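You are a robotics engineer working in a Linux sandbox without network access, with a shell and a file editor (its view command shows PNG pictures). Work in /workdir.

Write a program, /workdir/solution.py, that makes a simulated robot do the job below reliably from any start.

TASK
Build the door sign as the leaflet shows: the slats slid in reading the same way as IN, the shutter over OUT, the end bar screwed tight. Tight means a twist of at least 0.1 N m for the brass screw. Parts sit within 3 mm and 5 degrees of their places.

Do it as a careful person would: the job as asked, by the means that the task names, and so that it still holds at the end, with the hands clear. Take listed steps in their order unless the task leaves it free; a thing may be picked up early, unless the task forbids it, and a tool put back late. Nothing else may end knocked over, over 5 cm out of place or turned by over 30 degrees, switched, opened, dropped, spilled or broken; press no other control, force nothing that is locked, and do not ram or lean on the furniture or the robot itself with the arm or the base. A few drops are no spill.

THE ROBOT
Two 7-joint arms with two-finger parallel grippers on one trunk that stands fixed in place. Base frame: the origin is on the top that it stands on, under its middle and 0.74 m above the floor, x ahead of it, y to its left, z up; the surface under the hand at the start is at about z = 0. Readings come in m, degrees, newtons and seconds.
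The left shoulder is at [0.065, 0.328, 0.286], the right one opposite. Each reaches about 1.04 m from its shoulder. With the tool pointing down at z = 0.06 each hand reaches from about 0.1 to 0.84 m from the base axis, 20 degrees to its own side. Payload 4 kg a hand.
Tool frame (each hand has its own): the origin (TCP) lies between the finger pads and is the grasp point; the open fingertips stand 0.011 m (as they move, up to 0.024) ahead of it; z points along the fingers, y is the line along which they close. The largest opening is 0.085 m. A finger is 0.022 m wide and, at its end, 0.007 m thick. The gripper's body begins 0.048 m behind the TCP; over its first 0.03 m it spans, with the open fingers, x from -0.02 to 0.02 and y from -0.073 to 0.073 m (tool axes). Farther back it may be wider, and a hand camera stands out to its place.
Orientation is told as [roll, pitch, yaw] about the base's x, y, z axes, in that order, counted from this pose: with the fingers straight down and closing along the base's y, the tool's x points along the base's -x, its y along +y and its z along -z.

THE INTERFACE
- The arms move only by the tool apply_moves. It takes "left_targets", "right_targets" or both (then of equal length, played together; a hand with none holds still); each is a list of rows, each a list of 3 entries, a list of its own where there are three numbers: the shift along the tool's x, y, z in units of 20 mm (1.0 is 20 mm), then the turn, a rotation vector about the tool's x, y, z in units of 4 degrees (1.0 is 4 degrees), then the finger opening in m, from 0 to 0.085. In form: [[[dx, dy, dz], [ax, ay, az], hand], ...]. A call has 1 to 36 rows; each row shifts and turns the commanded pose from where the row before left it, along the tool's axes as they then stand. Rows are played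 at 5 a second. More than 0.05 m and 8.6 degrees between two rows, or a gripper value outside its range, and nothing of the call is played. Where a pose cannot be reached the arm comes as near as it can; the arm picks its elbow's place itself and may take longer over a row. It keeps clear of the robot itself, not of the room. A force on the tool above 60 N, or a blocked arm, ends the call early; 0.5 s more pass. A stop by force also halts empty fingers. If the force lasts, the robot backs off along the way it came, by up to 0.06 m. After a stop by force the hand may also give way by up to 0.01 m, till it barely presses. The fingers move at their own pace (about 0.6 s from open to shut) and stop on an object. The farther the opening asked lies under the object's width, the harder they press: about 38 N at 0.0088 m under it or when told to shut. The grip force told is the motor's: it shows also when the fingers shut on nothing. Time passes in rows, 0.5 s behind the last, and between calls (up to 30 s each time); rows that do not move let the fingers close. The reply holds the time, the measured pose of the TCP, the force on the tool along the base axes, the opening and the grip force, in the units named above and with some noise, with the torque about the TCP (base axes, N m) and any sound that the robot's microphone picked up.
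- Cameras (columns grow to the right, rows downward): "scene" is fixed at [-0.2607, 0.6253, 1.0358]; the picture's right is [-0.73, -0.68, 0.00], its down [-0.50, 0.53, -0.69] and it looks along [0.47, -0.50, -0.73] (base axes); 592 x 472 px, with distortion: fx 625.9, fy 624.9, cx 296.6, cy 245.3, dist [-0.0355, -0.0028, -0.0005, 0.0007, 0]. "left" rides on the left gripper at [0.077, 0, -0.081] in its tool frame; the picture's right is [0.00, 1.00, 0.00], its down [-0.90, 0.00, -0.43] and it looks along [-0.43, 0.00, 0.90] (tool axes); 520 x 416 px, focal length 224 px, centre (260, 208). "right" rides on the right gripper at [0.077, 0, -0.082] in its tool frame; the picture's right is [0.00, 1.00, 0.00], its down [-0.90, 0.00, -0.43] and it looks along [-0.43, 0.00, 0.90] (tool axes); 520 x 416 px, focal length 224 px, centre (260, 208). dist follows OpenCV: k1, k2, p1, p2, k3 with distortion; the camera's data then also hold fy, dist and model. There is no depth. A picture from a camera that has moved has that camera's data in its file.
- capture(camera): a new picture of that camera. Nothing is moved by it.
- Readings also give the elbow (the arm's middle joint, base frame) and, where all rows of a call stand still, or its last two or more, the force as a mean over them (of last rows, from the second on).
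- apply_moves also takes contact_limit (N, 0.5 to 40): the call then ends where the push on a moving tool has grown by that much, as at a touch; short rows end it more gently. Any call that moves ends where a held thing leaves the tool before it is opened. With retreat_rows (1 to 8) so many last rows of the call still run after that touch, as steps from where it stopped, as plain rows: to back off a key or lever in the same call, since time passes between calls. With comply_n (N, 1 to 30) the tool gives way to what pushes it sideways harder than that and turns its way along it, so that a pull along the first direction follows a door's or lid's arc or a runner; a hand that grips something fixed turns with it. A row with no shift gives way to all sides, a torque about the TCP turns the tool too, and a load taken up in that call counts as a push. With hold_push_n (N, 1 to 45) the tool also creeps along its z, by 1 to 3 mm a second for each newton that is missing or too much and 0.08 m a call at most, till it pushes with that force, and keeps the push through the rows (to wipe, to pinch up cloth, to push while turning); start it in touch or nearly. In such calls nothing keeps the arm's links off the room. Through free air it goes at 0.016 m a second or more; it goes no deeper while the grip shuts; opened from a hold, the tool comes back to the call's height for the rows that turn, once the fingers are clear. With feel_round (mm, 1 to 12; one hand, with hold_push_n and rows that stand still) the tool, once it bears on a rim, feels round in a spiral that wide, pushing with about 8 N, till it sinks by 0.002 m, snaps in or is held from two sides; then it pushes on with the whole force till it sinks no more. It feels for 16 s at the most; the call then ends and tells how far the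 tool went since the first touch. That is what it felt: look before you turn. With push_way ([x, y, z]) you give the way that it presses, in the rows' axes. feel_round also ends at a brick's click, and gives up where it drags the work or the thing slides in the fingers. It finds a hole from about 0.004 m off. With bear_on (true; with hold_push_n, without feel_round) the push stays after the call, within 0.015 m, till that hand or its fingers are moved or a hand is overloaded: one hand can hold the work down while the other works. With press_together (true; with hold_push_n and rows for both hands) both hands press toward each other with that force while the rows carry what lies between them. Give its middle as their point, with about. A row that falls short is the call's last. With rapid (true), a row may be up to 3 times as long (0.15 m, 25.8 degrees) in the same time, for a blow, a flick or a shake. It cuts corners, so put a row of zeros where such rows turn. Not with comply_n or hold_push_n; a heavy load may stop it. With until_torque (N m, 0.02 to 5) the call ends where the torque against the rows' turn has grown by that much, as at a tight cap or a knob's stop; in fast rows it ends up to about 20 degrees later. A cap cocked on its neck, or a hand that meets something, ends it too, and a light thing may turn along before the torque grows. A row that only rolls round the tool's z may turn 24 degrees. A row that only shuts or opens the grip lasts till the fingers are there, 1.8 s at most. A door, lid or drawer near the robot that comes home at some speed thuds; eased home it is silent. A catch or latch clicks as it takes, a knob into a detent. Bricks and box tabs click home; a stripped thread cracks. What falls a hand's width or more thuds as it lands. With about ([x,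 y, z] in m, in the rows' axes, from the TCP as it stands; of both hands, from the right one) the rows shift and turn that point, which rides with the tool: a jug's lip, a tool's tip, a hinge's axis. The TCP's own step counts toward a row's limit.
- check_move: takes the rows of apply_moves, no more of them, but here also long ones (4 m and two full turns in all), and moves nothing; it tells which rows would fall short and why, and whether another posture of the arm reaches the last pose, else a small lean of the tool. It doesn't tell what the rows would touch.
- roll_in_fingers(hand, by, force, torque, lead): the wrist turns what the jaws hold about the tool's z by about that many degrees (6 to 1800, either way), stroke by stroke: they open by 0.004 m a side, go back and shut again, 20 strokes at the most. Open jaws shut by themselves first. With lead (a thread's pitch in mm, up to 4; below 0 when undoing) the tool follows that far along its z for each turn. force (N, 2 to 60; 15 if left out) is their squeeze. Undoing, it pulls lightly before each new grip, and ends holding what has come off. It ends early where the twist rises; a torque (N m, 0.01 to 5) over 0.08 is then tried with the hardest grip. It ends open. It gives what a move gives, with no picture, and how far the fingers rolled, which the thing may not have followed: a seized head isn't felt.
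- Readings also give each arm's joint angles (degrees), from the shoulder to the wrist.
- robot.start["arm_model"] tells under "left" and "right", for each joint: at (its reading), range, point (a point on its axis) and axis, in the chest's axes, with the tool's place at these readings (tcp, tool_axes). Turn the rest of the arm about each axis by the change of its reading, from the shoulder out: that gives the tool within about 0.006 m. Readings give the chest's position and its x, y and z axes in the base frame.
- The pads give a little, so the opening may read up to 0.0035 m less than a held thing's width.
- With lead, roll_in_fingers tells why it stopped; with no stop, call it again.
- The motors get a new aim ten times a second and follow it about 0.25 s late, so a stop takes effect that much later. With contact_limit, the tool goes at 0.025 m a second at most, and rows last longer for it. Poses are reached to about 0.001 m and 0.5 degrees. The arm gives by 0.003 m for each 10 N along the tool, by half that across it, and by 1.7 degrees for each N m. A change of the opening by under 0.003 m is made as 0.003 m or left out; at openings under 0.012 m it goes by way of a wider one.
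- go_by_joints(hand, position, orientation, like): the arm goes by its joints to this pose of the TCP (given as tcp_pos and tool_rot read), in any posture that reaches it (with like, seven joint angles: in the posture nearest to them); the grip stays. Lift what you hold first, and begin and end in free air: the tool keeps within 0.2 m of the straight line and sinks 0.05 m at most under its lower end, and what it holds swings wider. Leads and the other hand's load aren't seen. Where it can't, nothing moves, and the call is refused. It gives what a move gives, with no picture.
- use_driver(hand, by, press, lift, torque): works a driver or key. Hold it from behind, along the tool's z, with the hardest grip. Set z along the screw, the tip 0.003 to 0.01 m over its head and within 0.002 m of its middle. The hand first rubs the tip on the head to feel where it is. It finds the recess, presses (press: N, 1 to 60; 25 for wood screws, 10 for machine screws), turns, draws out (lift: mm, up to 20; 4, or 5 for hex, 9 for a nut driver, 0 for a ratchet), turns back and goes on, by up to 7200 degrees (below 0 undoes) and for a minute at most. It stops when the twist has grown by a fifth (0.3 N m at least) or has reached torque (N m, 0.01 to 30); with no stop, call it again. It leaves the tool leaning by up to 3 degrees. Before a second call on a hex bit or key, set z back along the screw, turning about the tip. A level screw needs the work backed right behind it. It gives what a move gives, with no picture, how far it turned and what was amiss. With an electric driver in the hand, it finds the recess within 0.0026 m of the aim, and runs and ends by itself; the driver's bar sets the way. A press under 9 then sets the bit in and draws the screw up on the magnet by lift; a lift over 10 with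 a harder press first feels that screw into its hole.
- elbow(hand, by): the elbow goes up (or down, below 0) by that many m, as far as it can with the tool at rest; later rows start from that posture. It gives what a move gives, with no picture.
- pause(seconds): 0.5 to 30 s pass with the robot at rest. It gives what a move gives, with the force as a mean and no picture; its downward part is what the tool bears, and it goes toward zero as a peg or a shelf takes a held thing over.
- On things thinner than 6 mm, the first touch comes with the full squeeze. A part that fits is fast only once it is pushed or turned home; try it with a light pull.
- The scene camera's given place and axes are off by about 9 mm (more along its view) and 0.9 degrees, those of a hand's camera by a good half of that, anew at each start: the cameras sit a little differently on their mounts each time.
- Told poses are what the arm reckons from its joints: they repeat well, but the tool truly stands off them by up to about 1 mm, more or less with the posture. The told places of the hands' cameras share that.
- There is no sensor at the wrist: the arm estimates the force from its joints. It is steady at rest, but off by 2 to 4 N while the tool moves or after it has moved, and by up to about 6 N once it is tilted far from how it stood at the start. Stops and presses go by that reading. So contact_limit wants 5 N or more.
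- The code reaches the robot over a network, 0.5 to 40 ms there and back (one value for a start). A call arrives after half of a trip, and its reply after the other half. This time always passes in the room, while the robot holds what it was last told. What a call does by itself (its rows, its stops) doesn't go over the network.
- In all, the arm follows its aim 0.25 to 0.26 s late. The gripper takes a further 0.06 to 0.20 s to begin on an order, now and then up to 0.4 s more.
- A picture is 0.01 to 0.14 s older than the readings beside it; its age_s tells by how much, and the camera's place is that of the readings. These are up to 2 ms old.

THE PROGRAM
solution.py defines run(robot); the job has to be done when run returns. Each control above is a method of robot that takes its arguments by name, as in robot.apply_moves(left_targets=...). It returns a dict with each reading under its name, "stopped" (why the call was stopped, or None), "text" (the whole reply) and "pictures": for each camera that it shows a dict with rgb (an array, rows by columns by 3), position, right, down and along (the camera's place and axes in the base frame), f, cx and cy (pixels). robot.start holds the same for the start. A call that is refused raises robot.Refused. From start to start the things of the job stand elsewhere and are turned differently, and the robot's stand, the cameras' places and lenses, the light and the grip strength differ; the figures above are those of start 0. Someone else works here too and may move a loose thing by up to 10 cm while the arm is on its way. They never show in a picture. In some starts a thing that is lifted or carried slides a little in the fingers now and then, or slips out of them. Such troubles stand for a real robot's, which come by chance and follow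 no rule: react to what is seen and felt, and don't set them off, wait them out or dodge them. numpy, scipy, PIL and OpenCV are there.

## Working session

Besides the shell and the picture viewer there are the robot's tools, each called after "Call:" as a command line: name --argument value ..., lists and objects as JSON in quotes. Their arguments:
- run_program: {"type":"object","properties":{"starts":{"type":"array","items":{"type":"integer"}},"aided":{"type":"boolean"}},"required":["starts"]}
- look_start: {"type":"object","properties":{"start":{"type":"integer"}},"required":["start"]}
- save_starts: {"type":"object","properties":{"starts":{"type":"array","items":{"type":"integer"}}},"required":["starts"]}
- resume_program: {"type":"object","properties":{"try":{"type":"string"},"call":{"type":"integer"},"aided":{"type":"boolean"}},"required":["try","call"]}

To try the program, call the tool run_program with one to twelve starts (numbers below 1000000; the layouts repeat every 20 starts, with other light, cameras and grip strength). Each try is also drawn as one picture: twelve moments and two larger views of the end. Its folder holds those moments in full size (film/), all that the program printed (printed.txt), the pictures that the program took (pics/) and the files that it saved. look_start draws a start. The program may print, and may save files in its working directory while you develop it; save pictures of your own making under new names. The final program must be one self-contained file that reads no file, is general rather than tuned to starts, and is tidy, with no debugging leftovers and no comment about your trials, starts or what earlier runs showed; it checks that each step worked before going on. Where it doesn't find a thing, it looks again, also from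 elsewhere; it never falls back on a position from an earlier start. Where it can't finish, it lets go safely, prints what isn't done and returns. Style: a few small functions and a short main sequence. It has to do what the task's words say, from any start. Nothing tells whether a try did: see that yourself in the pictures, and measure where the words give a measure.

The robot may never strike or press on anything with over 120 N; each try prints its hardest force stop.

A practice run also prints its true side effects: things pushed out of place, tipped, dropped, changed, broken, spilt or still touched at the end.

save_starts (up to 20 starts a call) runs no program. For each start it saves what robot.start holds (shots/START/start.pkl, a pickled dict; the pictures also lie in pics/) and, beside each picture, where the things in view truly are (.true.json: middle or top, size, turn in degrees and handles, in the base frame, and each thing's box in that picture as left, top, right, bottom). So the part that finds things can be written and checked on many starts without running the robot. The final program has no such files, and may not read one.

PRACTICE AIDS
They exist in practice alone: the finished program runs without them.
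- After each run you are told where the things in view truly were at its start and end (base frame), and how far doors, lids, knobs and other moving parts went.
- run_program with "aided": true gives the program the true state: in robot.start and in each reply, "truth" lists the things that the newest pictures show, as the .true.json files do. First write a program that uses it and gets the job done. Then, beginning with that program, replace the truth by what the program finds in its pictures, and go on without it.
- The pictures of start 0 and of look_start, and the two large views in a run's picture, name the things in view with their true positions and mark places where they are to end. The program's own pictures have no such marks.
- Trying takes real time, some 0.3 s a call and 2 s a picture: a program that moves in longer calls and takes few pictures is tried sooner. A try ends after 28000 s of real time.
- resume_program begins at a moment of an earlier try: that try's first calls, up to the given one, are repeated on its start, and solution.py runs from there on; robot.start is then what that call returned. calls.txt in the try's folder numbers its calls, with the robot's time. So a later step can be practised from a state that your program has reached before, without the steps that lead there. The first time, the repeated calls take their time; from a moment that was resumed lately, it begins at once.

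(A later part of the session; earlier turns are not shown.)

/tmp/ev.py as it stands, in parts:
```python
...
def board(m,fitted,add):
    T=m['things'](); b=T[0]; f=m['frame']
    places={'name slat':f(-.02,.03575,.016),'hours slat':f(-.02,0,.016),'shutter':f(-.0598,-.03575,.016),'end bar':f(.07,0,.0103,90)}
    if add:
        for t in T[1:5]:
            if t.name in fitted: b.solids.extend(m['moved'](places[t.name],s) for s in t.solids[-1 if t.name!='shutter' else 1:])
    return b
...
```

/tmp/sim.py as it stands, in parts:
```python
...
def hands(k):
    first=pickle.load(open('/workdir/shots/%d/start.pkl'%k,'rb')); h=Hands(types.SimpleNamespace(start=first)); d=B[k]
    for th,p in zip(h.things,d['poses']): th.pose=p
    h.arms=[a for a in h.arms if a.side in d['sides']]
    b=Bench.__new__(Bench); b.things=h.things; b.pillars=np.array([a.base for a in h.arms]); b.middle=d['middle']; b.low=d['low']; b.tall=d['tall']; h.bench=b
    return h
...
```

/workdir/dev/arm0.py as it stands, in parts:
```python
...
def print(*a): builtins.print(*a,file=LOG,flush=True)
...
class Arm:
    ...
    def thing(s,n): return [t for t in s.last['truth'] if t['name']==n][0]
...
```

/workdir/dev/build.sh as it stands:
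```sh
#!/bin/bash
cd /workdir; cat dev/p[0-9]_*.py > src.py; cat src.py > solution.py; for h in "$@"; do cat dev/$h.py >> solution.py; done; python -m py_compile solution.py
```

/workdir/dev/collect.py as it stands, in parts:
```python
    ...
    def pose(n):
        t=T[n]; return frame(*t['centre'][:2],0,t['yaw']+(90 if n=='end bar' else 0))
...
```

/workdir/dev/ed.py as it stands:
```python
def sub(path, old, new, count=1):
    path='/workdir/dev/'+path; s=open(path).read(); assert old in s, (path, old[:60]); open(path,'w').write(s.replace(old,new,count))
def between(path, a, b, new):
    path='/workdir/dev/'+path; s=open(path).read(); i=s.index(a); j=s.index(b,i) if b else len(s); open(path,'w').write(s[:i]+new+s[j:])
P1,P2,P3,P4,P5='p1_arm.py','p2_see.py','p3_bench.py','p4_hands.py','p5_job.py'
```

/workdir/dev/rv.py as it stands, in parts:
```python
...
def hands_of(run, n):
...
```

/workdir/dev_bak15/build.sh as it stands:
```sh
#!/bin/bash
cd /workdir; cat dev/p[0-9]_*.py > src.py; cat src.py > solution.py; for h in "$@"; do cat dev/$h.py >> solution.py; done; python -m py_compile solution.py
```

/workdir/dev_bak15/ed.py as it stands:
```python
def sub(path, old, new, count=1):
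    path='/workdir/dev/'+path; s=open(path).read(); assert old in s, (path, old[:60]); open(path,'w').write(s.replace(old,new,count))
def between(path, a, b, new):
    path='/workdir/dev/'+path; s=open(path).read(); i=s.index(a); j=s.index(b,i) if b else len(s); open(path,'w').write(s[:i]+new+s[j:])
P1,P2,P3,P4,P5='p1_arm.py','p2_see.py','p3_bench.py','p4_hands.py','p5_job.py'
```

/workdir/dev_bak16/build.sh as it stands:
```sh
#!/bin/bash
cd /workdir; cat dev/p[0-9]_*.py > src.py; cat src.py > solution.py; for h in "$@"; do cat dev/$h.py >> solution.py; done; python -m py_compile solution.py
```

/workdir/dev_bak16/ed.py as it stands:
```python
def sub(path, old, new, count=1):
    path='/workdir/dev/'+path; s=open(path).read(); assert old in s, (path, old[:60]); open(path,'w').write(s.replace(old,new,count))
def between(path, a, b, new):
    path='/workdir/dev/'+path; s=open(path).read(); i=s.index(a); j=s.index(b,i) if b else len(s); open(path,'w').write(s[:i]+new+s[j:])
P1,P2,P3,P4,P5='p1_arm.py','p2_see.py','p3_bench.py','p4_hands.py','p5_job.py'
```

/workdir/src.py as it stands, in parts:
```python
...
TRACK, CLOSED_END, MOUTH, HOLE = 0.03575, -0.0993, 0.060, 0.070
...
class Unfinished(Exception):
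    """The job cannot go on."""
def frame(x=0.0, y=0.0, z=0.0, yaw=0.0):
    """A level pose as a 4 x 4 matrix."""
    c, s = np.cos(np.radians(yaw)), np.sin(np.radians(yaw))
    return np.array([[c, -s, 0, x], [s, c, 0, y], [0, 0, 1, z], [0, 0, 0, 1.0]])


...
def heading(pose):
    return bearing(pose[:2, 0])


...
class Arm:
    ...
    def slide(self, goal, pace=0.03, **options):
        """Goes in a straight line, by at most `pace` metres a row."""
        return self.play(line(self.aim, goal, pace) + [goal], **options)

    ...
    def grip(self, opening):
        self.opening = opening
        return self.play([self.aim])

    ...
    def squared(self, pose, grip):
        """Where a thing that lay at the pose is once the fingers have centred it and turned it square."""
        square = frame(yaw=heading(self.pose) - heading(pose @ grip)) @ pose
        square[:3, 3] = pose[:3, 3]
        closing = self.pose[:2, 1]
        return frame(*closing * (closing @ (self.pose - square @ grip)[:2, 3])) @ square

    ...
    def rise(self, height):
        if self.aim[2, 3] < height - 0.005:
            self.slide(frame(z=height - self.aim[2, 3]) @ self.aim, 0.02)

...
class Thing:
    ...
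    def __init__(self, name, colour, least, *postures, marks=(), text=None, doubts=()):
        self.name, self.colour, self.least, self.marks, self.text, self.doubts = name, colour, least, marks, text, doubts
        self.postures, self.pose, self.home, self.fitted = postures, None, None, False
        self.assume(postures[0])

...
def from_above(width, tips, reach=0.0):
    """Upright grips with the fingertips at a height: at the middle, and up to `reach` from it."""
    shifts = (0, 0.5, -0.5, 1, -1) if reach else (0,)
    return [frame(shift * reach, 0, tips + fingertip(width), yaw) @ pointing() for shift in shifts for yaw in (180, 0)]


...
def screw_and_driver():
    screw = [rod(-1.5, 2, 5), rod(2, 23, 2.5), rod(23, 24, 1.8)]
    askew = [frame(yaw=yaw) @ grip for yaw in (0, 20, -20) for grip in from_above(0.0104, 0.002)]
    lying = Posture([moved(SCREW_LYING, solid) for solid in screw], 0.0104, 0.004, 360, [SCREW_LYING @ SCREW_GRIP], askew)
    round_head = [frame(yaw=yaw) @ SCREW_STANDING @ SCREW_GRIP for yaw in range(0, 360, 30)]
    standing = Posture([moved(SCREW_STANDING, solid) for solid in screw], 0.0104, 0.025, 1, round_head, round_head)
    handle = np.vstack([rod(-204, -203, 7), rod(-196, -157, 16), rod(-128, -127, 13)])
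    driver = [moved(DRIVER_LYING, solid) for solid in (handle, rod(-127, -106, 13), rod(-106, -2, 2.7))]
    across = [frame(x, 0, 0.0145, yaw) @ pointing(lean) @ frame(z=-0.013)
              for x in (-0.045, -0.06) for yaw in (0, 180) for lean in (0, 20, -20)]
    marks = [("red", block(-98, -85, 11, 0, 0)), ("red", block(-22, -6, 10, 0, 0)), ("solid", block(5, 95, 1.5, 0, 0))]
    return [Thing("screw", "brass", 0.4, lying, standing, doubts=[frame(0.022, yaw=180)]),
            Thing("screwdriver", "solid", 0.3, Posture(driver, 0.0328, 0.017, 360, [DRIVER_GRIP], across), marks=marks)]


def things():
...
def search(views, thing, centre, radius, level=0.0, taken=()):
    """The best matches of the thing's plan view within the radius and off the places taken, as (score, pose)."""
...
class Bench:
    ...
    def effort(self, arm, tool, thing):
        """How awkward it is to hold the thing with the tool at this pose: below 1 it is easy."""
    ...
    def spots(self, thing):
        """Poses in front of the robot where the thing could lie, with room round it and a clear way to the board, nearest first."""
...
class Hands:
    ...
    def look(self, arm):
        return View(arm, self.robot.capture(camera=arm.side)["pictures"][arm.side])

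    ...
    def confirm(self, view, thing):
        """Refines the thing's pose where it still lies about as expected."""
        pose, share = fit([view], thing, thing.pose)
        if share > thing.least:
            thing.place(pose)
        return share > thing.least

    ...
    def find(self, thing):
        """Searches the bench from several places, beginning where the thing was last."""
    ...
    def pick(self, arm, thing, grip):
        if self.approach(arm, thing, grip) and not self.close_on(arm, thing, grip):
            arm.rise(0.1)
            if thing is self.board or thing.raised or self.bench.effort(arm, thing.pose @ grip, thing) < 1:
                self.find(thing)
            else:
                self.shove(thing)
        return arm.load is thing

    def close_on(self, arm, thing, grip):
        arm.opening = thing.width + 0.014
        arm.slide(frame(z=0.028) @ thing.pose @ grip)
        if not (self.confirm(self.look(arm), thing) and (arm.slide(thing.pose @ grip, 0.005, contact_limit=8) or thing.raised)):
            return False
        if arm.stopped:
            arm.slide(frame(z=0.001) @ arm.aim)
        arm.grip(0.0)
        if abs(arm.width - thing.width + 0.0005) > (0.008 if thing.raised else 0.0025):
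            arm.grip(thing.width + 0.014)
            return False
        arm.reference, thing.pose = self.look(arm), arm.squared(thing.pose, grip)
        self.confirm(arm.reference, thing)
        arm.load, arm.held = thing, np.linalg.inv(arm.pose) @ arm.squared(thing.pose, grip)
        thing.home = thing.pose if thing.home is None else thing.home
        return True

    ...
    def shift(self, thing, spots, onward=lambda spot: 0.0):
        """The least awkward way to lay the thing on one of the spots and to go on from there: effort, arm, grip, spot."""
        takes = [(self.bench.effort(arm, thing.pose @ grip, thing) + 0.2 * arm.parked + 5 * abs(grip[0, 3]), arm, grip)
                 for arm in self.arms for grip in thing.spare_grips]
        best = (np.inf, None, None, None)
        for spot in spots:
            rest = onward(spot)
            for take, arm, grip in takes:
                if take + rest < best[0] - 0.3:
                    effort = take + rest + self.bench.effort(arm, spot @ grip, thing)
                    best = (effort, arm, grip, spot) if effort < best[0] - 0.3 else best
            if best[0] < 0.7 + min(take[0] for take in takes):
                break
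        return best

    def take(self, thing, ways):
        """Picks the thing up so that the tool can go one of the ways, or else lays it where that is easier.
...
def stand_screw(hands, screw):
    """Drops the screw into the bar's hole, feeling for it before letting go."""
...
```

```bash
cd /workdir; cut -c1-200 runs/075_start187/log.txt | head -90; grep -n "touch l\|bring ->" runs/075_start187/log.txt | cut -c1-120 | sed -n 1,60p | tail -30; tail -25 runs/075_start187/log.txt | cut -c1-200
```

```text
 455  643   follow  [v455] -> True s0.93 (200.2,27.6,0.0,-68.5) true(-0.4,-0.1,12.0,-0.5) tilt0
 455  643  inspect  0.07 0 -> v455 na(-20.6,35.7,22.0,0.0) ho(-20.6,-0.7,22.0,0.0) sh(-60.2,-36.9,27.0,180.0) en(70.6,-0.3,18.0,-90.0) sc(92.7,12.6,20.0,154.0)
 455  643  sees False
 455  643  find  screw
 467  656   follow  [v459,v463,v467] -> True s0.84 (199.7,27.5,0.0,-68.5) true(-0.3,0.5,12.0,-0.5) tilt0
 467  656   locate  [v459,v463,v467] screw [0.226, -0.038] 0.25 0.22 True -> True (255.3,-56.9,15.9,166.7) true(-0.3,-0.5,4.1,-81.7) tilt82
 467  656  stand_screw  screw
 467  656   bring  screw [7] 0.026
 467  656    shift  screw [800]  -> [0.8395,L,(0.0,0.0,26.3,180.0),(319.7,-152.5,0.0,60.0)] 
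 467  656    pick  L screw (0.0,0.0,26.3,180.0)
 470  664     confirm  v470 screw -> True s0.87 (255.5,-57.0,15.9,167.4) true(-0.1,-0.6,4.1,-82.4) tilt82
 472  666      confirm  v472 screw -> True s0.98 (255.6,-57.2,15.9,166.5) true(0.0,-0.6,4.1,-81.5) tilt82
 473  668      touch l [-0.1, 0.1, 7.5] tip 25.8 w24.4
 476  671     close_on  L screw (0.0,0.0,26.3,180.0) -> False w24.8 f0.0
 477  672     find  screw
 489  684      follow  [v481,v485,v489] -> True s0.90 (199.5,27.5,0.0,-68.5) true(-0.3,0.7,12.0,-0.5) tilt0
 489  684      locate  [v481,v485,v489] screw [0.256, -0.057] 0.25 0.22 True -> True (255.8,-57.3,16.7,166.1 p-2) true(0.2,-0.7,3.7,-81.1) tilt82
 489  684    pick -> False 
 489  684   bring -> [L,(70.0,4.3,41.9,-90.0 p32)] 
 489  684   bring  screw [7] 0.026
 489  684    shift  screw [800]  -> [0.8399,L,(0.0,0.0,26.3,180.0),(319.5,-152.5,0.0,60.0)] 
 489  684    pick  L screw (0.0,0.0,26.3,180.0)
 492  690     confirm  v492 screw -> True s0.95 (255.8,-57.6,16.7,166.1 p-2) true(0.3,-0.9,3.7,-81.1) tilt82
 494  692      confirm  v494 screw -> True s0.92 (256.2,-57.2,16.7,166.3 p-2) true(0.6,-0.5,3.7,-81.4) tilt82
 495  694      touch l [0.1, -1.2, 6.2] tip 25.3 w24.4
 498  697     close_on  L screw (0.0,0.0,26.3,180.0) -> False w24.8 f0.1
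 499  698     find  screw
 511  710      follow  [v503,v507,v511] -> True s0.86 (199.2,27.9,0.0,-68.5) true(0.2,0.8,12.0,-0.5) tilt0
 511  710      locate  [v503,v507,v511] screw [0.256, -0.057] 0.25 0.22 True -> True (255.8,-53.4,17.7,171.0 p-7) true(-1.5,0.0,3.4,-88.0) tilt82
 511  710    pick -> False 
 511  710   bring -> [L,(70.5,4.3,41.9,-90.0 p32)] 
 511  710   bring  screw [7] 0.026
 511  710    shift  screw [800]  -> [0.8437,L,(0.0,0.0,26.3,180.0),(319.2,-152.1,0.0,60.0)] 
 511  710    pick  L screw (0.0,0.0,26.3,180.0)
 514  716     confirm  v514 screw -> True s0.87 (256.2,-53.7,17.8,170.8 p-7) true(-1.0,-0.2,3.4,-87.8) tilt82
 516  717      confirm  v516 screw -> True s0.88 (256.2,-53.1,17.8,171.7 p-7) true(-1.0,0.3,3.4,-88.7) tilt82
 517  719      touch l [-0.3, -1.5, 6.9] tip 26.9 w24.8
 520  722     close_on  L screw (0.0,0.0,26.3,180.0) -> False w24.8 f0.0
 521  723     find  screw
 534  736      follow  [v526,v530,v534] -> True s0.88 (199.1,27.9,0.0,-68.5) true(0.3,0.9,12.0,-0.5) tilt0
 534  736      locate  [v526,v530,v534] screw [0.256, -0.053] 0.25 0.22 True -> True (256.4,-53.5,17.7,171.8 p-7) true(-0.9,-0.0,3.6,-88.8) tilt82
 534  736    pick -> False 
 534  736   bring -> [L,(70.0,4.1,41.9,-90.1 p32)] 
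 534  736   bring  screw [7] 0.026
 534  736    shift  screw [800]  -> [0.844,L,(0.0,0.0,26.3,180.0),(319.1,-152.1,0.0,60.0)] 
 534  736    pick  L screw (0.0,0.0,26.3,180.0)
 537  742     confirm  v537 screw -> True s0.87 (256.5,-53.3,17.7,171.9 p-7) true(-0.7,0.1,3.6,-88.9) tilt82
 539  744      confirm  v539 screw -> True s0.85 (256.6,-53.7,17.7,171.4 p-7) true(-0.7,-0.1,3.6,-88.4) tilt82
 540  746      touch l [0.7, -1.3, 7.0] tip 26.9 w24.4
 543  749     close_on  L screw (0.0,0.0,26.3,180.0) -> False w24.8 f0.1
 544  750     find  screw
 557  762      follow  [v549,v553,v557] -> True s0.87 (199.2,27.8,0.0,-68.5) true(0.1,0.8,12.0,-0.5) tilt0
 557  762      locate  [v549,v553,v557] screw [0.257, -0.054] 0.25 0.22 True -> True (256.7,-53.4,17.5,172.1 p-8) true(-0.7,0.0,4.0,-89.1) tilt82
 557  762    pick -> False 
 557  762   bring -> [L,(69.9,4.0,41.9,-90.0 p32)] 
 557  762   bring  screw [7] 0.026
 557  762    shift  screw [800]  -> [0.843,L,(0.0,0.0,26.3,180.0),(319.2,-152.2,0.0,60.0)] 
 557  762    pick  L screw (0.0,0.0,26.3,180.0)
 560  769     confirm  v560 screw -> True s0.95 (256.7,-53.4,17.5,171.4 p-8) true(-0.7,0.2,4.0,-88.5) tilt82
 562  770      confirm  v562 screw -> True s0.77 (256.5,-53.4,17.5,171.5 p-8) true(-0.8,0.1,4.0,-88.5) tilt82
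 563  772      touch l [0.3, -1.2, 7.2] tip 26.8 w24.4
 566  774     close_on  L screw (0.0,0.0,26.3,180.0) -> False w24.8 f0.0
 567  776     find  screw
 571  781      elbow left [46, 25, -24, 98, 12, 59, -11] 
 581  789      follow  [v573,v577,v581] -> True s0.88 (199.1,27.9,0.0,-68.5) true(0.3,0.8,12.0,-0.5) tilt0
 581  789      locate  [v573,v577,v581] screw [0.257, -0.053] 0.25 0.22 True -> True (255.4,-53.1,16.6,173.1 p-4) true(-1.8,-0.0,4.0,-90.1) tilt82
 581  789    pick -> False 
 581  789   bring -> [L,(70.1,4.2,41.9,-90.0 p32)] 
 581  789   bring  screw [7] 0.026
 581  789    shift  screw [800]  -> [0.844,L,(0.0,0.0,26.3,180.0),(319.1,-152.1,0.0,60.0)] 
 581  789    pick  L screw (0.0,0.0,26.3,180.0)
 584  796     confirm  v584 screw -> True s0.77 (256.0,-53.2,16.6,172.0 p-4) true(-1.2,0.1,4.0,-89.0) tilt82
 586  797      confirm  v586 screw -> True s0.96 (256.4,-53.8,16.7,170.5 p-4) true(-0.7,-0.1,4.0,-87.5) tilt82
 587  799      touch l [0.6, -1.1, 7.1] tip 26.1 w24.4
 590  802     close_on  L screw (0.0,0.0,26.3,180.0) -> False w24.8 f0.0
 591  803     find  screw
 604  816      follow  [v596,v600,v604] -> True s0.88 (199.2,27.8,0.0,-68.5) true(0.1,0.9,12.0,-0.5) tilt0
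 604  816      locate  [v596,v600,v604] screw [0.256, -0.054] 0.25 0.22 True -> True (256.6,-53.7,18.5,171.3 p-8) true(-0.6,-0.1,2.9,-88.3) tilt82
 604  816    pick -> False 
 604  816   bring -> [L,(69.9,4.1,41.9,-90.0 p32)] 
 604  816   bring  screw [7] 0.026
 604  816    shift  screw [800]  -> [0.8429,L,(0.0,0.0,26.3,180.0),(319.2,-152.2,0.0,60.0)] 
 604  816    pick  L screw (0.0,0.0,26.3,180.0)
 607  822     confirm  v607 screw -> True s0.79 (256.2,-53.8,18.5,168.9 p-8) true(-0.9,0.1,2.9,-85.9) tilt82
 609  823      confirm  v609 screw -> True s0.88 (256.6,-53.9,18.6,170.5 p-8) true(-0.5,-0.2,2.9,-87.5) tilt82
 610  825      touch l [0.9, -2.6, 5.7] tip 26.4 w24.4
 613  828     close_on  L screw (0.0,0.0,26.3,180.0) -> False w24.8 f0.1
 614  830     find  screw
 627  842      follow  [v619,v623,v627] -> True s0.87 (199.3,27.7,0.0,-68.5) true(-0.0,0.7,12.0,-0.5) tilt0
 627  842      locate  [v619,v623,v627] screw [0.257, -0.054] 0.25 0.22 True -> True (255.8,-53.6,15.5,171.3 p-5) true(-1.5,-0.2,5.4,-88.3 p-1) tilt82
142: 708  941   touch l [0.0, -0.1, 11.9] tip 43.7 w10.3
143: 712  946   touch l [-0.5, 0.2, 12.9] tip 44.7 w10.8
144: 715  949   touch l [0.4, -0.2, 11.0] tip 42.8 w10.8
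145: 718  952   touch l [-0.1, -0.0, 11.7] tip 43.5 w10.8
146: 721  955   touch l [0.4, -0.4, 10.7] tip 42.5 w10.8
147: 724  959   touch l [-0.0, 0.3, 9.3] tip 41.1 w10.8
148: 727  962   touch l [-0.4, -0.3, 8.3] tip 40.1 w10.8
149: 730  965   touch l [0.7, 0.5, 9.7] tip 41.5 w10.8
184: 784 1042     touch l [0.6, -0.4, 3.1] tip 4.0 w10.3
185: 786 1044   bring -> [L,(70.0,-5.1,49.3,90.0 p-82)] 
201: 803 1066   bring -> [L,(70.0,-5.1,49.3,90.0 p-82)] 
202: 806 1071   touch l [0.8, -0.2, 3.2] tip 35.0 w10.3
206: 817 1083    touch l [1.3, -0.4, 24.8] tip 46.8 w0.0
226: 861 1137   bring -> [L,(72.3,5.5,41.9,113.1 p-30)] 
239: 875 1159     touch l [0.0, -0.5, 3.7] tip 4.9 w10.3
240: 877 1161   bring -> [L,(70.0,4.1,41.9,-90.0 p32)] 
257: 897 1187   bring -> [L,(70.0,-5.1,49.3,90.0 p-82)] 
259: 903 1195   touch l [1.2, -0.0, 3.3] tip 34.8 w10.3
277: 938 1237   bring -> [L,(70.0,0.0,26.0,90.0)] 
293: 951 1250   bring -> [L,(70.0,0.0,26.0,0.0)] 
294: 954 1255   touch l [0.4, -0.7, 4.4] tip 36.2 w10.3
295: 957 1258   touch l [0.3, -0.5, 4.7] tip 36.5 w10.3
296: 960 1262   touch l [0.2, -0.5, 8.2] tip 40.0 w10.3
297: 963 1266   touch l [0.6, 0.0, 4.7] tip 36.5 w10.3
298: 966 1270   touch l [0.1, -0.4, 2.2] tip 34.0 w10.3
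314:1006 1316   bring -> [L,(70.1,0.1,26.0,90.0)] 
320:1013 1327      touch l [0.9, -0.8, 3.2] tip 26.2 w24.4
328:1023 1340   bring -> [L,(70.0,0.0,26.0,90.0)] 
337:1040 1358   bring -> [L,(70.2,0.5,26.0,0.0)] 
354:1068 1397   bring -> [R,(70.0,-5.1,49.3,90.0 p-82)] 
1068 1397    steady  R v1068 -> True [20.8,22.6][[0.75, 0.62], [-1.75, 0.41], [0.75, 0.38], [0.75, 0.34], [2.0, 0.53]] true(10.2,-0.5,0.6,-23.1 p48) tilt 20
1068 1397   bring -> [R,(70.0,-5.1,49.3,90.0 p-82)] 
1070 1399   elbow right [37, 35, -23, 115, 8, 43, -42] 
1072 1401   elbow right [37, 42, -18, 103, -2, 59, -31] 
1083 1417    elbow right [25, 18, -30, 128, 15, 37, 45] 
1084 1417    follow  [v1084] -> True s0.92 (194.4,41.3,0.0,-69.2) true(0.2,-0.5,12.0,0.2) tilt0
1084 1417   inspect  0.07 0 -> v1084 na(-20.6,35.7,22.0,0.0) ho(-20.2,0.3,22.0,0.0) sh(-59.9,-35.9,27.0,180.0) en(69.6,0.0,21.0,-90.0) sc(78.0,2.2,28.0,68.0)
1084 1417   find  screw
1095 1429    follow  [v1087,v1091,v1095] -> True s0.89 (194.2,41.3,0.0,-69.2) true(0.2,-0.3,12.0,0.2) tilt0
1095 1429    locate  [v1087,v1091,v1095] screw [0.219, -0.024] 0.25 0.22 True -> True (222.9,-25.9,11.7,-69.1 p-3) true(4.4,-3.4,16.2,67.8 p9) standing tilt36
1095 1429  Traceback (most recent call last):
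  File "solution.py", line 1679, in run
    try: trial(hands)
         ~~~~~^^^^^^^
  File "solution.py", line 1688, in trial
    stand_screw(hands, screw)
    ~~~~~~~~~~~^^^^^^^^^^^^^^
  File "solution.py", line 1528, in g
    try: r = f(*a, **k)
             ~^^^^^^^^^
  File "solution.py", line 1353, in stand_screw
    raise Unfinished("the screw is not in its hole")
<run_path>.Unfinished: the screw is not in its hole

1095 1429  END na(-20.6,35.7,22.0,0.0) ho(-20.2,0.3,22.0,0.0) sh(-59.9,-35.9,27.0,180.0) en(69.6,0.0,21.0,-90.0) sc(78.0,2.2,28.0,68.0)
```

```bash
cd /workdir; sed -n '112,354p' runs/075_start187/log.txt | grep -v "elbow\|route\|carry\| shift \|confirm.*board\|posture" | cut -c1-185
```

```text
 659  882     close_on  L screw (0.0,0.0,26.3,180.0) -> True w10.3 f42.4
 659  882    pick -> True 
 659  882    lay  L (319.1,-151.6,0.0,60.0)
 668  895   bring -> [L,(70.0,4.1,41.9,-90.0 p32)] 
 668  895   bring  screw [7] 0.026
 668  895    pick  L screw (-11.5,0.0,25.0,0.0 p50)
 681  910     locate  [v681] screw [0.319, -0.152] 0.13 -> True (319.0,-153.8,0.0,61.5) true(-0.0,0.2,4.0,-88.5) tilt82
 681  910     confirm  v681 screw -> True s0.97 (318.9,-153.7,0.0,61.5) true(-0.0,0.2,4.0,-88.5) tilt82
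 683  912      confirm  v683 screw -> True s0.98 (319.2,-153.7,0.0,61.7) true(-0.1,0.4,4.0,-88.7) tilt82
 686  915      confirm  v686 screw -> False s0.25 (318.8,-153.6,0.0,61.9) true(-0.1,-0.1,4.0,-88.9) tilt82
 686  915     close_on  L screw (-11.5,0.0,25.0,0.0 p50) -> True w10.3 f42.1
 686  915    pick -> True 
 691  921    hole v691 None
 691  921    hole v691 None
 691  921    steady  L v691 -> True [24.2,23.6][[1.0, 0.55], [0.5, 0.55], [-6.25, 0.34], [-1.25, 0.6], [-1.0, 0.83]] true(10.6,0.2,3.4,-82.7 p9) tilt 32
 691  921   bring -> [L,(72.6,-4.5,49.3,120.0 p-82)] 
 698  930   touch l [-1.6, 0.6, 13.0] tip 44.8 w10.3
 701  933   touch l [0.5, -0.2, 13.1] tip 44.9 w10.3
 705  938   touch l [0.3, 0.0, 13.5] tip 45.3 w10.3
 708  941   touch l [0.0, -0.1, 11.9] tip 43.7 w10.3
 712  946   touch l [-0.5, 0.2, 12.9] tip 44.7 w10.8
 715  949   touch l [0.4, -0.2, 11.0] tip 42.8 w10.8
 718  952   touch l [-0.1, -0.0, 11.7] tip 43.5 w10.8
 721  955   touch l [0.4, -0.4, 10.7] tip 42.5 w10.8
 724  959   touch l [-0.0, 0.3, 9.3] tip 41.1 w10.8
 727  962   touch l [-0.4, -0.3, 8.3] tip 40.1 w10.8
 730  965   touch l [0.7, 0.5, 9.7] tip 41.5 w10.8
 731  966   put_aside screw
 731  966   lay  L (229.4,-241.8,0.0,180.0)
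 748  993   bring  screw [7] 0.026
 748  993    pick  L screw (-11.5,0.0,25.0,0.0 p50)
 751  994     locate  [v751] screw [0.229, -0.242] 0.13 -> True (229.2,-241.6,0.0,-179.8) true(-0.8,0.3,4.0,-87.2) tilt82
 751  994     confirm  v751 screw -> True s1.00 (229.2,-241.6,0.0,-179.7) true(-0.8,0.3,4.0,-87.3) tilt82
 753  996      confirm  v753 screw -> True s1.00 (229.2,-241.6,0.0,-179.3) true(-0.8,0.2,4.0,-87.7) tilt82
 756  999      confirm  v756 screw -> False s0.30 (229.2,-241.9,0.0,-179.0) true(-0.8,-0.1,4.0,-89.0) tilt82
 756  999     close_on  L screw (-11.5,0.0,25.0,0.0 p50) -> True w10.3 f41.9
 756  999    pick -> True 
 770 1018    hole v770 [4.339, 0.747]
 770 1018    steady  L v770 -> False [21.4,23.8][[0.5, 0.67], [0.25, 0.55], [1.25, 0.33], [3.25, 0.56], [3.5, 0.72]] true(9.7,0.7,0.8,-83.5 p8) tilt 20
 770 1018    put_aside screw
 770 1018    lay  L (231.1,-246.4,0.0,180.0)
 784 1042     touch l [0.6, -0.4, 3.1] tip 4.0 w10.3
 786 1044   bring -> [L,(70.0,-5.1,49.3,90.0 p-82)] 
 786 1044   bring  screw [7] 0.026
 786 1044    pick  L screw (-11.5,0.0,25.0,0.0 p50)
 789 1046     locate  [v789] screw [0.231, -0.246] 0.13 -> True (232.3,-246.8,0.0,-179.7) true(-0.7,0.1,4.0,-88.3) tilt82
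 789 1046     confirm  v789 screw -> True s1.00 (232.3,-246.8,0.0,-179.7) true(-0.7,0.1,4.0,-88.3) tilt82
 791 1048      confirm  v791 screw -> True s1.00 (232.1,-246.9,0.0,180.0) true(-0.9,0.1,4.0,-88.0) tilt82
 794 1051      confirm  v794 screw -> False s0.40 (232.1,-246.4,0.0,180.0) true(-0.9,-0.4,4.0,-88.0) tilt82
 794 1051     close_on  L screw (-11.5,0.0,25.0,0.0 p50) -> True w10.3 f41.0
 794 1051    pick -> True 
 803 1066    hole v803 [3.972, 0.549]
 803 1066    steady  L v803 -> True [24.6,23.8][[0.0, 0.59], [0.25, 0.53], [-2.25, 0.4], [-1.25, 0.6], [-0.75, 0.79]] true(10.3,-0.1,4.6,-81.0 p11) tilt 32
 803 1066   bring -> [L,(70.0,-5.1,49.3,90.0 p-82)] 
 806 1071   touch l [0.8, -0.2, 3.2] tip 35.0 w10.3
 813 1077    follow  [v813] -> True s0.92 (199.2,30.2,0.0,-68.4) true(-0.9,0.1,12.0,-0.6) tilt0
 813 1077   inspect  0.07 0 -> v813 na(-20.6,35.7,22.0,0.0) ho(-20.6,-0.7,22.0,0.0) sh(-59.9,-35.9,27.0,180.0) en(69.6,0.0,21.0,-90.0) sc(77.3,0.3,34.0,17.0)
 813 1077   feel  0.04
 817 1083    touch l [1.3, -0.4, 24.8] tip 46.8 w0.0
 817 1083   feel -> 0.04678 
 817 1083   find  screw
 831 1097    follow  [v823,v827,v831] -> True s0.85 (198.7,30.5,0.0,-68.5) true(-0.4,0.5,12.0,-0.5) tilt0
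 831 1097    locate  [v823,v827,v831] screw [0.225, -0.035] 0.25 0.22 True -> True (224.5,-34.9,31.5,-68.2 p-46) true(-0.9,-0.4,3.8,27.0 p43) tilt40
 831 1097   bring  screw [7] 0.026
 831 1097    pick  L screw (0.0,0.0,26.3,-20.0)
 835 1108     confirm  v835 screw -> True s0.85 (224.0,-34.4,32.2,-65.3 p-46) true(0.0,-0.5,3.8,25.0 p43) tilt40
 837 1109      confirm  v837 screw -> True s0.84 (223.9,-34.3,32.3,-66.8 p-46) true(0.2,-0.3,3.8,26.0 p43) tilt40
 841 1113      confirm  v841 screw -> False s0.20 (224.3,-34.2,32.3,-66.7 p-46) true(-6.3,-2.7,5.6,41.9 p39) tilt74
 841 1113     close_on  L screw (0.0,0.0,26.3,-20.0) -> True w4.4 f38.8
 841 1113    pick -> True 
 841 1113    lay  L (318.7,-149.5,0.0,60.0)
 847 1123      find  screw
 861 1137       follow  [v853,v857,v861] -> True s0.91 (196.4,32.1,0.0,-68.4) true(1.6,1.1,12.0,-0.6) tilt0
 861 1137       locate  [v853,v857,v861] screw [0.318, -0.15] 0.25 0.22 True -> True (345.4,-132.5,0.0,36.6) true(-0.2,0.1,4.0,-62.6) tilt82
 861 1137   bring -> [L,(72.3,5.5,41.9,113.1 p-30)] 
 861 1137   bring  screw [7] 0.026
 861 1137    pick  L screw (0.0,0.0,26.3,180.0)
 866 1148     locate  [v866] screw [0.345, -0.133] 0.13 -> True (345.8,-132.7,0.0,37.6) true(-0.4,0.3,4.0,-63.6) tilt82
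 866 1148     confirm  v866 screw -> True s0.95 (345.7,-132.8,0.0,37.5) true(-0.3,0.3,4.0,-63.5) tilt82
 868 1150      confirm  v868 screw -> True s0.96 (346.3,-132.5,0.0,38.0) true(-1.0,0.4,4.0,-64.0) tilt82
 871 1153      confirm  v871 screw -> False s0.35 (346.4,-132.6,0.0,37.9) true(-0.2,-0.1,4.0,-58.9) tilt82
 871 1153     close_on  L screw (0.0,0.0,26.3,180.0) -> True w10.3 f41.8
 871 1153    pick -> True 
 871 1153    lay  L (406.4,-177.9,0.0,30.0)
 875 1159     touch l [0.0, -0.5, 3.7] tip 4.9 w10.3
 877 1161   bring -> [L,(70.0,4.1,41.9,-90.0 p32)] 
 877 1161   bring  screw [7] 0.026
 877 1161    pick  L screw (-11.5,0.0,25.0,0.0 p50)
 888 1177     locate  [v888] screw [0.406, -0.178] 0.13 -> True (405.6,-179.4,0.0,31.3) true(0.3,0.6,4.0,-63.3) tilt82
 888 1177     confirm  v888 screw -> True s0.95 (405.6,-179.4,0.0,30.9) true(0.3,0.6,4.0,-62.9) tilt82
 890 1179      confirm  v890 screw -> True s0.98 (405.7,-179.0,0.0,31.5) true(0.0,0.3,4.0,-63.5) tilt82
 893 1182      confirm  v893 screw -> False s0.25 (405.5,-178.6,0.0,31.4) true(0.0,-0.1,4.0,-62.4) tilt82
 893 1182     close_on  L screw (-11.5,0.0,25.0,0.0 p50) -> True w10.3 f41.4
 893 1182    pick -> True 
 897 1187    hole v897 [3.965, -0.327]
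 897 1187    steady  L v897 -> True [24.6,23.2][[-0.25, 0.75], [-0.25, 0.6], [-3.25, 0.28], [-0.5, 0.47], [-0.75, 0.62]] true(10.1,0.5,4.2,-26.5 p47) tilt 32
 897 1187   bring -> [L,(70.0,-5.1,49.3,90.0 p-82)] 
 903 1195   touch l [1.2, -0.0, 3.3] tip 34.8 w10.3
 910 1201    follow  [v910] -> True s0.92 (198.1,33.1,0.0,-68.5) true(0.0,-0.1,12.0,-0.5) tilt0
 910 1201   inspect  0.07 0 -> v910 na(-20.6,35.7,22.0,0.0) ho(-20.6,-0.7,22.0,0.0) sh(-60.2,-36.9,27.0,180.0) en(69.3,-0.9,21.0,-90.0) sc(77.3,0.3,34.0,75.0)
 910 1201   find  screw
 922 1214    follow  [v914,v918,v922] -> True s0.86 (197.4,32.7,0.0,-68.6) true(-0.0,0.7,12.0,-0.4) tilt0
 922 1214    locate  [v914,v918,v922] screw [0.224, -0.032] 0.25 0.22 True -> True (224.8,-39.0,20.5,-68.5) true(0.3,0.8,13.5,74.5 p1) standing tilt0
 922 1214   bring  screw [7] 0.026
 922 1214    pick  L screw (18.0,0.0,38.2,0.0 p-32)
 926 1222     confirm  v926 screw -> True s0.85 (224.9,-38.2,20.5,-68.6) true(1.0,0.4,13.5,74.6 p1) standing tilt0
 928 1224      confirm  v928 screw -> True s0.73 (224.6,-37.9,20.5,-68.2) true(1.4,0.6,13.5,74.2 p1) standing tilt0
 931 1226      confirm  v931 screw -> False s0.30 (224.7,-37.8,20.5,-68.3) true(1.4,0.4,14.5,74.3 p1) standing tilt1
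 931 1226     close_on  L screw (18.0,0.0,38.2,0.0 p-32) -> True w10.3 f41.3
 931 1226    pick -> True 
 931 1226    lay  L (347.4,2.7,0.0,-60.0)
 938 1237   bring -> [L,(70.0,0.0,26.0,90.0)] 
 938 1237   bring  screw [7] 0.026
 938 1237    pick  L screw (0.0,18.0,38.2,90.0 p-32)
 941 1241     locate  [v941] screw [0.347, 0.003] 0.13 -> True (348.9,1.6,0.0,-60.2) true(0.5,-0.2,13.0,75.2) standing tilt0
 941 1241     confirm  v941 screw -> True s0.97 (348.9,1.6,0.0,-60.1) true(0.6,-0.2,13.0,75.1) standing tilt0
 943 1242      confirm  v943 screw -> True s0.94 (348.6,0.8,0.0,-60.2) true(0.1,0.5,13.0,75.2) standing tilt0
 943 1242      NEAR leaflet 13 point 0 (364.2,9.8,38.2,29.8 p-32)
 944 1244      NEAR leaflet 13 point 0 (364.2,9.8,38.2,29.8 p-32)
 946 1245      confirm  v946 screw -> False s0.40 (349.0,0.1,0.0,-60.1) true(-0.8,0.5,13.0,75.1) standing tilt3
 946 1245     close_on  L screw (0.0,18.0,38.2,90.0 p-32) -> True w10.8 f41.4
 946 1245    pick -> True 
 951 1250    hole v951 [3.965, -0.082]
 951 1250    steady  L v951 -> True [25,24.4][[-0.75, 0.61], [-0.75, 0.61], [-7.0, 0.54], [-0.25, 0.75], [-0.25, 0.75]] true(-0.1,0.4,12.5,68.6 p-30) tilt 31
 951 1250   bring -> [L,(70.0,0.0,26.0,0.0)] 
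 954 1255   touch l [0.4, -0.7, 4.4] tip 36.2 w10.3
 957 1258   touch l [0.3, -0.5, 4.7] tip 36.5 w10.3
 960 1262   touch l [0.2, -0.5, 8.2] tip 40.0 w10.3
 963 1266   touch l [0.6, 0.0, 4.7] tip 36.5 w10.3
 966 1270   touch l [0.1, -0.4, 2.2] tip 34.0 w10.3
 973 1275    follow  [v973] -> True s0.91 (196.0,36.9,0.0,-68.8) true(-0.1,0.1,12.0,-0.2) tilt0
 973 1275   inspect  0.07 0 -> v973 na(-20.6,35.7,22.0,0.0) ho(-20.6,-0.7,22.0,0.0) sh(-59.9,-35.9,27.0,180.0) en(69.3,-0.9,21.0,-90.0) sc(78.3,3.1,27.0,70.0)
 973 1275   find  screw
 985 1288    follow  [v977,v981,v985] -> True s0.83 (195.5,36.5,0.0,-68.8) true(-0.3,0.7,12.0,-0.2) tilt0
 985 1288    locate  [v977,v981,v985] screw [0.221, -0.028] 0.25 0.22 True -> True (222.7,-29.3,12.3,-70.1 p-4) true(5.6,-1.2,15.3,70.7 p13) standing tilt38
 985 1288   bring  screw [7] 0.026
 985 1288    pick  L screw (18.0,0.0,38.2,0.0 p-32)
 989 1298     confirm  v989 screw -> True s0.61 (222.6,-32.6,12.3,-70.4 p-4) true(2.6,-0.1,15.3,70.9 p13) standing tilt38
 991 1299      confirm  v991 screw -> True s0.44 (223.0,-35.5,12.3,-70.1 p-4) true(-0.2,0.6,15.3,70.6 p13) standing tilt38
 994 1303     close_on  L screw (18.0,0.0,38.2,0.0 p-32) -> False w24.8 f0.0
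 995 1305     find  screw
1006 1316      follow  [v998,v1002,v1006] -> True s0.81 (195.3,36.5,0.0,-68.8) true(-0.2,0.8,12.0,-0.2) tilt0
1006 1316      locate  [v998,v1002,v1006] screw [0.223, -0.035] 0.25 0.22 True -> True (216.9,-33.2,9.1,-70.4) true(5.7,0.3,18.1,-20.6 p-2) standing tilt41
1006 1316    pick -> False 
1006 1316   bring -> [L,(70.1,0.1,26.0,90.0)] 
1006 1316   bring  screw [7] 0.026
1006 1316    pick  L screw (18.0,0.0,38.2,0.0 p-32)
1010 1324     confirm  v1010 screw -> True s0.59 (217.1,-32.4,9.0,-70.0) true(6.4,-0.2,18.1,-21.0 p-2) standing tilt41
1012 1325      confirm  v1012 screw -> True s0.61 (216.0,-31.4,9.1,-70.3) true(7.7,0.5,18.1,-20.6 p-2) standing tilt41
1013 1327      touch l [0.9, -0.8, 3.2] tip 26.2 w24.4
1016 1329      confirm  v1016 screw -> True s0.55 (216.1,-33.1,9.2,-70.0) true(6.2,1.0,18.1,-22.0 p-2) standing tilt40
1016 1329     close_on  L screw (18.0,0.0,38.2,0.0 p-32) -> True w10.3 f42.3
1016 1329    pick -> True 
1016 1329    lay  L (345.3,6.5,0.0,-60.0)
1023 1340   bring -> [L,(70.0,0.0,26.0,90.0)] 
1023 1340   bring  screw [7] 0.026
1023 1340    pick  L screw (0.0,18.0,38.2,90.0 p-32)
1027 1344     locate  [v1027] screw [0.345, 0.007] 0.13 -> False (345.3,6.5,0.0,-60.0) true(-2.8,0.1,4.0,-62.0) standing tilt82
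1027 1344     confirm  v1027 screw -> False s0.30 (345.3,6.5,0.0,-60.0) true(-2.8,0.1,4.0,-62.0) standing tilt82
1027 1344     find  screw
1040 1358      follow  [v1032,v1036,v1040] -> True s0.94 (194.8,36.6,0.0,-68.8) true(0.0,1.3,12.0,-0.2) tilt0
1040 1358      locate  [v1032,v1036,v1040] screw [0.345, 0.007] 0.25 0.22 True -> True (338.4,18.6,0.0,-58.0) true(0.1,-0.4,4.0,-64.0) tilt82
1040 1358    pick -> False 
1040 1358   bring -> [L,(70.2,0.5,26.0,0.0)] 
1040 1358   bring  screw [7] 0.026
1040 1358    pick  R screw (-11.5,0.0,25.0,0.0 p50)
1054 1381     locate  [v1054] screw [0.338, 0.019] 0.13 -> True (339.1,18.6,0.0,-59.9) true(-0.3,-0.5,4.0,-62.1) tilt82
1054 1381     confirm  v1054 screw -> True s0.98 (339.1,18.7,0.0,-60.1) true(-0.2,-0.6,4.0,-61.9) tilt82
1056 1382      confirm  v1056 screw -> True s0.98 (339.2,18.0,0.0,-58.4) true(-0.8,-0.7,4.0,-63.6) tilt82
1059 1386      confirm  v1059 screw -> False s0.25 (339.1,17.9,0.0,-58.2) true(-0.8,-0.5,4.0,-61.8) tilt82
1059 1386     close_on  R screw (-11.5,0.0,25.0,0.0 p50) -> True w10.3 f41.8
1059 1386    pick -> True 
1068 1397    hole v1068 [4.062, 0.669]
1068 1397    steady  R v1068 -> True [20.8,22.6][[0.75, 0.62], [-1.75, 0.41], [0.75, 0.38], [0.75, 0.34], [2.0, 0.53]] true(10.2,-0.5,0.6,-23.1 p48) tilt 20
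1068 1397   bring -> [R,(70.0,-5.1,49.3,90.0 p-82)] 
```

```bash
cd /workdir; ls runs | grep -E "^0(6[0-9]|7[0-2])" | wc -l; echo raised finds:; grep -H "locate.*0.22 True -> True" runs/06*/log.txt runs/07[0-2]*/log.txt | python3 -c "
import sys,re,collections
c=collections.Counter()
for l in sys.stdin:
    m=re.search(r'\] ([a-z ]+) \[.*-> True \(([-\d.]+),([-\d.]+),([-\d.]+)',l)
    c[m.group(1),float(m.group(4))>3,'standing' in l]+=1
    if m.group(1)=='screw' and float(m.group(4))>3: print(l[:200].strip())
print(c)"; echo; echo screw insertion touches:; for f in runs/06[5-9]*/log.txt runs/07[0-2]*/log.txt; do awk -v f=$f '/ stand_screw /{s=1} / roll_down/{s=0} s&&/^ *[0-9]+ +[0-9]+   touch/{n++; t=t" "$(NF-1)} END{if(n)print f,n,t}' $f; done
```

```text
70
raised finds:
runs/069_start141/log.txt: 101  149    locate  [v93,v97,v101] screw [0.156, -0.572] 0.25 0.22 True -> True (146.5,-698.3,9.1,23.4 p3) true(161.4,-233.5,-15.2,-113.3 p1) tilt82
Counter({('screwdriver', False, False): 46, ('end bar', False, False): 25, ('name slat', False, False): 21, ('screw', False, False): 10, ('shutter', False, False): 8, ('hours slat', False, False): 8, ('name slat', True, False): 3, ('end bar', True, False): 2, ('hours slat', True, False): 1, ('shutter', True, False): 1, ('screw', True, False): 1})

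screw insertion touches:
runs/065_start128/log.txt 2  37.3 37.3
runs/069_start127/log.txt 3  39.4 39.4 39.7
runs/069_start146/log.txt 2  38.5 38.7
runs/069_start154/log.txt 2  39.9 39.9
runs/070_start149/log.txt 11  39.0 39.0 38.9 39.1 39.1 39.0 38.9 39.0 38.7 38.9 38.9
runs/070_start154/log.txt 2  39.8 39.7
runs/070_start160/log.txt 2  39.5 39.3
runs/070_start162/log.txt 1  39.9
runs/070_start168/log.txt 2  39.6 39.5
runs/070_start172/log.txt 2  39.6 39.3
runs/072_start180/log.txt 2  39.5 39.5
runs/072_start181/log.txt 4  39.3 39.4 39.3 39.6
runs/072_start183/log.txt 2  38.9 38.5
runs/072_start187/log.txt 4  39.9 39.9 39.6 40.0
```

```bash
cd /workdir/dev; cat > e.py <<'E'
from ed import *
sub(P2,'''        self.postures, self.pose, self.home, self.fitted = postures, None, None, False
''','''        self.postures, self.pose, self.home, self.fitted, self.failed_grips = postures, None, None, False, []
''')
sub(P2,'''    askew = [frame(yaw=yaw) @ grip for yaw in (0, 20, -20) for grip in from_above(0.0104, 0.002)]
''','''    askew = [frame(yaw=yaw) @ frame(x) @ grip for yaw in (0, 20, -20) for x in (0, -0.006) for grip in from_above(0.0104, 0.002)]
''')
sub(P4,'''            arm.rise(0.1)
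            if thing is self.board or thing.raised or''','''            arm.rise(0.1)
            thing.failed_grips += [grip] * bool(thing.raised)
            if thing is self.board or thing.raised or''')
sub(P4,'''        if not (self.confirm(self.look(arm), thing) and (arm.slide(thing.pose @ grip, 0.005, contact_limit=8) or thing.raised)):
            return False
''','''        if not self.confirm(self.look(arm), thing):
            return False
        goal = thing.pose @ grip
        if not (arm.slide(goal, 0.005, contact_limit=8) or thing.raised and arm.pose[2, 3] < goal[2, 3] + thing.top):
            return False
''')
sub(P4,'''        thing.home = thing.pose if thing.home is None else thing.home
''','''        thing.home, thing.failed_grips = thing.pose if thing.home is None else thing.home, []
''')
sub(P4,'''        takes = [(self.bench.effort(arm, thing.pose @ grip, thing) + 0.2 * arm.parked + 5 * abs(grip[0, 3]), arm, grip)
''','''        takes = [(self.bench.effort(arm, thing.pose @ grip, thing) + 0.2 * arm.parked + 5 * abs(grip[0, 3])
                  + sum(grip is failed for failed in thing.failed_grips), arm, grip)
''')
E
python3 e.py; cat > x1.py <<'E'
def trial(hands):
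    screw = hands.things[5]
    screw.home, screw.fitted = frame(), False
    screw.pose = hands.board.pose @ frame(HOLE)
    hands.find(screw)
    n = [0]; take = hands.take
    def limited(*a):
        n[0] += 1
        if n[0] > 7: raise Unfinished('enough')
        return take(*a)
    hands.take = limited
    stand_screw(hands, screw)
E
cd ..; dev/build.sh log resume x1
```

```text
(no output)
```

Call:
resume_program --try "072_start187" --call 453 --aided true

```text
start 187: the program ran to its end; ended at 717 s after 62 calls; force stops 0; side effects: none; picture: runs/076_start187/film.png
truly, at the start (base frame, m): door sign board middle [0.194, 0.005, 0.012], turned -113.0 degrees; name slat middle [0.408, 0.035, 0.006], turned -92.0 degrees; hours slat middle [0.355, -0.053, 0.006], turned -90.0 degrees; shutter middle [0.463, -0.299, 0.011], turned -94.0 degrees; end bar middle [0.159, -0.2, 0.008], turned 15.0 degrees; brass screw middle [0.329, -0.178, 0.004], turned 157.0 degrees; leaflet middle [0.582, -0.03, 0.133], turned -90.0 degrees; screw holder middle [0.368, -0.235, 0.009], turned -90.0 degrees; mug middle [0.6, -0.41, 0.048], turned 130.0 degrees; letter c middle [0.391, 0.301, 0.008], turned -104.0 degrees
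truly, at the end (base frame, m): door sign board middle [0.2, 0.028, 0.012], turned -69.0 degrees; name slat middle [0.226, 0.06, 0.022], turned -69.0 degrees; hours slat middle [0.192, 0.047, 0.022], turned -69.0 degrees; shutter middle [0.144, 0.071, 0.027], turned 111.0 degrees; end bar middle [0.225, -0.037, 0.018], turned 111.0 degrees; brass screw middle [0.225, -0.037, 0.022], turned 11.0 degrees; screw holder middle [0.368, -0.235, 0.009], turned -90.0 degrees; cross screwdriver middle [0.231, 0.215, 0.015], turned 158.0 degrees; leaflet middle [0.582, -0.03, 0.133], turned -90.0 degrees; letter c middle [0.391, 0.301, 0.008], turned -104.0 degrees
```

```bash
cd /workdir; grep -v "elbow\|route\|carry\|confirm.*board\|posture\|follow" runs/076_start187/log.txt | cut -c1-185
```

```text
 453    0  find  screw
 465  653   locate  [v457,v461,v465] screw [0.226, -0.038] 0.25 0.22 True -> True (255.5,-56.8,17.8,166.7 p-8) true(-0.5,-0.3,3.6,-81.8) tilt82
 465  653  stand_screw  screw
 465  653   bring  screw [7] 0.026
 465  653    shift  screw [800]  -> [0.8394,L,(0.0,0.0,26.3,180.0),(319.8,-152.4,0.0,60.0)] 
 465  653    pick  L screw (0.0,0.0,26.3,180.0)
 468  660     confirm  v468 screw -> True s0.92 (256.3,-57.3,17.9,166.3 p-8) true(0.4,-0.5,3.6,-81.4) tilt82
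 470  661      confirm  v470 screw -> True s0.85 (256.8,-57.2,18.0,166.5 p-8) true(0.9,-0.4,3.6,-81.6) tilt82
 473  664      confirm  v473 screw -> False s0.20 (257.2,-55.5,18.0,166.7 p-8) true(1.1,0.4,3.6,-78.8 p1) tilt82
 473  664     close_on  L screw (0.0,0.0,26.3,180.0) -> True w10.8 f42.0
 473  664    pick -> True 
 473  664    lay  L (319.8,-152.4,0.0,60.0)
 479  674     touch l [0.4, 0.6, 1.3] tip 3.6 w10.8
 481  676   bring -> [L,(70.0,4.1,41.9,-90.0 p32)] 
 481  676   bring  screw [7] 0.026
 481  676    pick  L screw (-11.5,0.0,25.0,0.0 p50)
 490  690     locate  [v490] screw [0.32, -0.152] 0.13 -> True (322.7,-150.1,0.0,62.8) true(-0.9,0.3,4.0,-83.8) tilt82
 490  690     confirm  v490 screw -> True s0.95 (322.6,-150.1,0.0,62.8) true(-0.9,0.3,4.0,-83.8) tilt82
 492  691      confirm  v492 screw -> True s0.98 (322.7,-150.1,0.0,62.3) true(-0.9,0.5,4.0,-83.3) tilt82
 495  694      confirm  v495 screw -> False s0.35 (322.6,-150.0,0.0,62.4) true(-0.5,-0.6,4.0,-81.4) tilt82
 495  694     close_on  L screw (-11.5,0.0,25.0,0.0 p50) -> True w10.8 f42.0
 495  694    pick -> True 
 498  698    hole v498 [-0.62, -0.074]
 498  698    steady  L v498 -> True [23.8,23.2][[1.0, 0.6], [0.75, 0.48], [-8.0, 0.46], [-2.0, 0.53], [-1.25, 0.74]] true(11.2,0.2,4.2,-58.7 p32) tilt 32
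 498  698   bring -> [L,(72.6,-4.5,49.3,120.0 p-82)] 
 511  712   inspect  0.07 0 -> v511 na(-20.6,35.7,22.0,0.0) ho(-20.6,-0.7,22.0,0.0) sh(-60.2,-36.9,27.0,180.0) en(69.6,0.0,18.0,-90.0) sc(69.6,0.0,22.0,80.0)
 511  712   feel  0.04
 514  716    touch l [0.3, -0.4, 13.3] tip 35.3 w0.0
 515  717   feel -> 0.03528 
 515  717  END na(-20.6,35.7,22.0,0.0) ho(-20.6,-0.7,22.0,0.0) sh(-60.2,-36.9,27.0,180.0) en(69.6,0.0,18.0,-90.0) sc(69.6,0.0,22.0,80.0)
```

```bash
cd /workdir/dev; cat > e.py <<'E'
from ed import *
sub(P4,'''            thing.failed_grips += [grip] * bool(thing.raised)
''','''            if thing.raised:
                thing.failed_grips.append(grip)
''')
sub(P4,'''        thing.home, thing.failed_grips = thing.pose if thing.home is None else thing.home, []
''','''        thing.home = thing.pose if thing.home is None else thing.home
        thing.failed_grips.clear()
''')
E
python3 e.py; cd ..; dev/build.sh log; cat > /tmp/t5.py <<'E'
import sys; sys.path.insert(0,'/workdir/dev')
from rv import *
h=hands_of('072_start187',431); s=h.things[5]; s.fitted=False; s.pose=frame(.2555,-.057,.016,166.7)
for k in range(8):
    e,arm,g,spot=h.shift(s,h.bench.spots(s)[:800]); print(round(e,2),arm.side,np.round(g[:3,3]*1e3),round(heading(g))); s.failed_grips.append(g)
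a=h.arms[0]
for th in h.things:
  for po in th.postures:
    for g in list(po.grips)+list(po.spare_grips):
        P=frame(.3,.1,0,25); a.pose=frame(*(P@g)[:2,1]*.002)@P@g
        d=(a.squared(P,g)-P); assert np.allclose(d[:2,3],a.pose[:2,1]*.002) and np.allclose(d[:3,:3],0),th.name
print('squared ok')
E
python3 /tmp/t5.py; awk 'length>141' src.py | wc -l; cp -r dev dev_bak17
```

```text
0.0 left [ 0.  0. 26.] 180
0.03 left [-6.  0. 26.] 180
0.0 left [ 0.  0. 26.] -160
0.0 left [ 0.  0. 26.] 20
0.03 left [-6. -2. 26.] -160
0.03 left [-6. -2. 26.] 20
0.0 left [ 0.  0. 26.] 160
0.03 left [-6.  2. 26.] 160
squared ok
0
```

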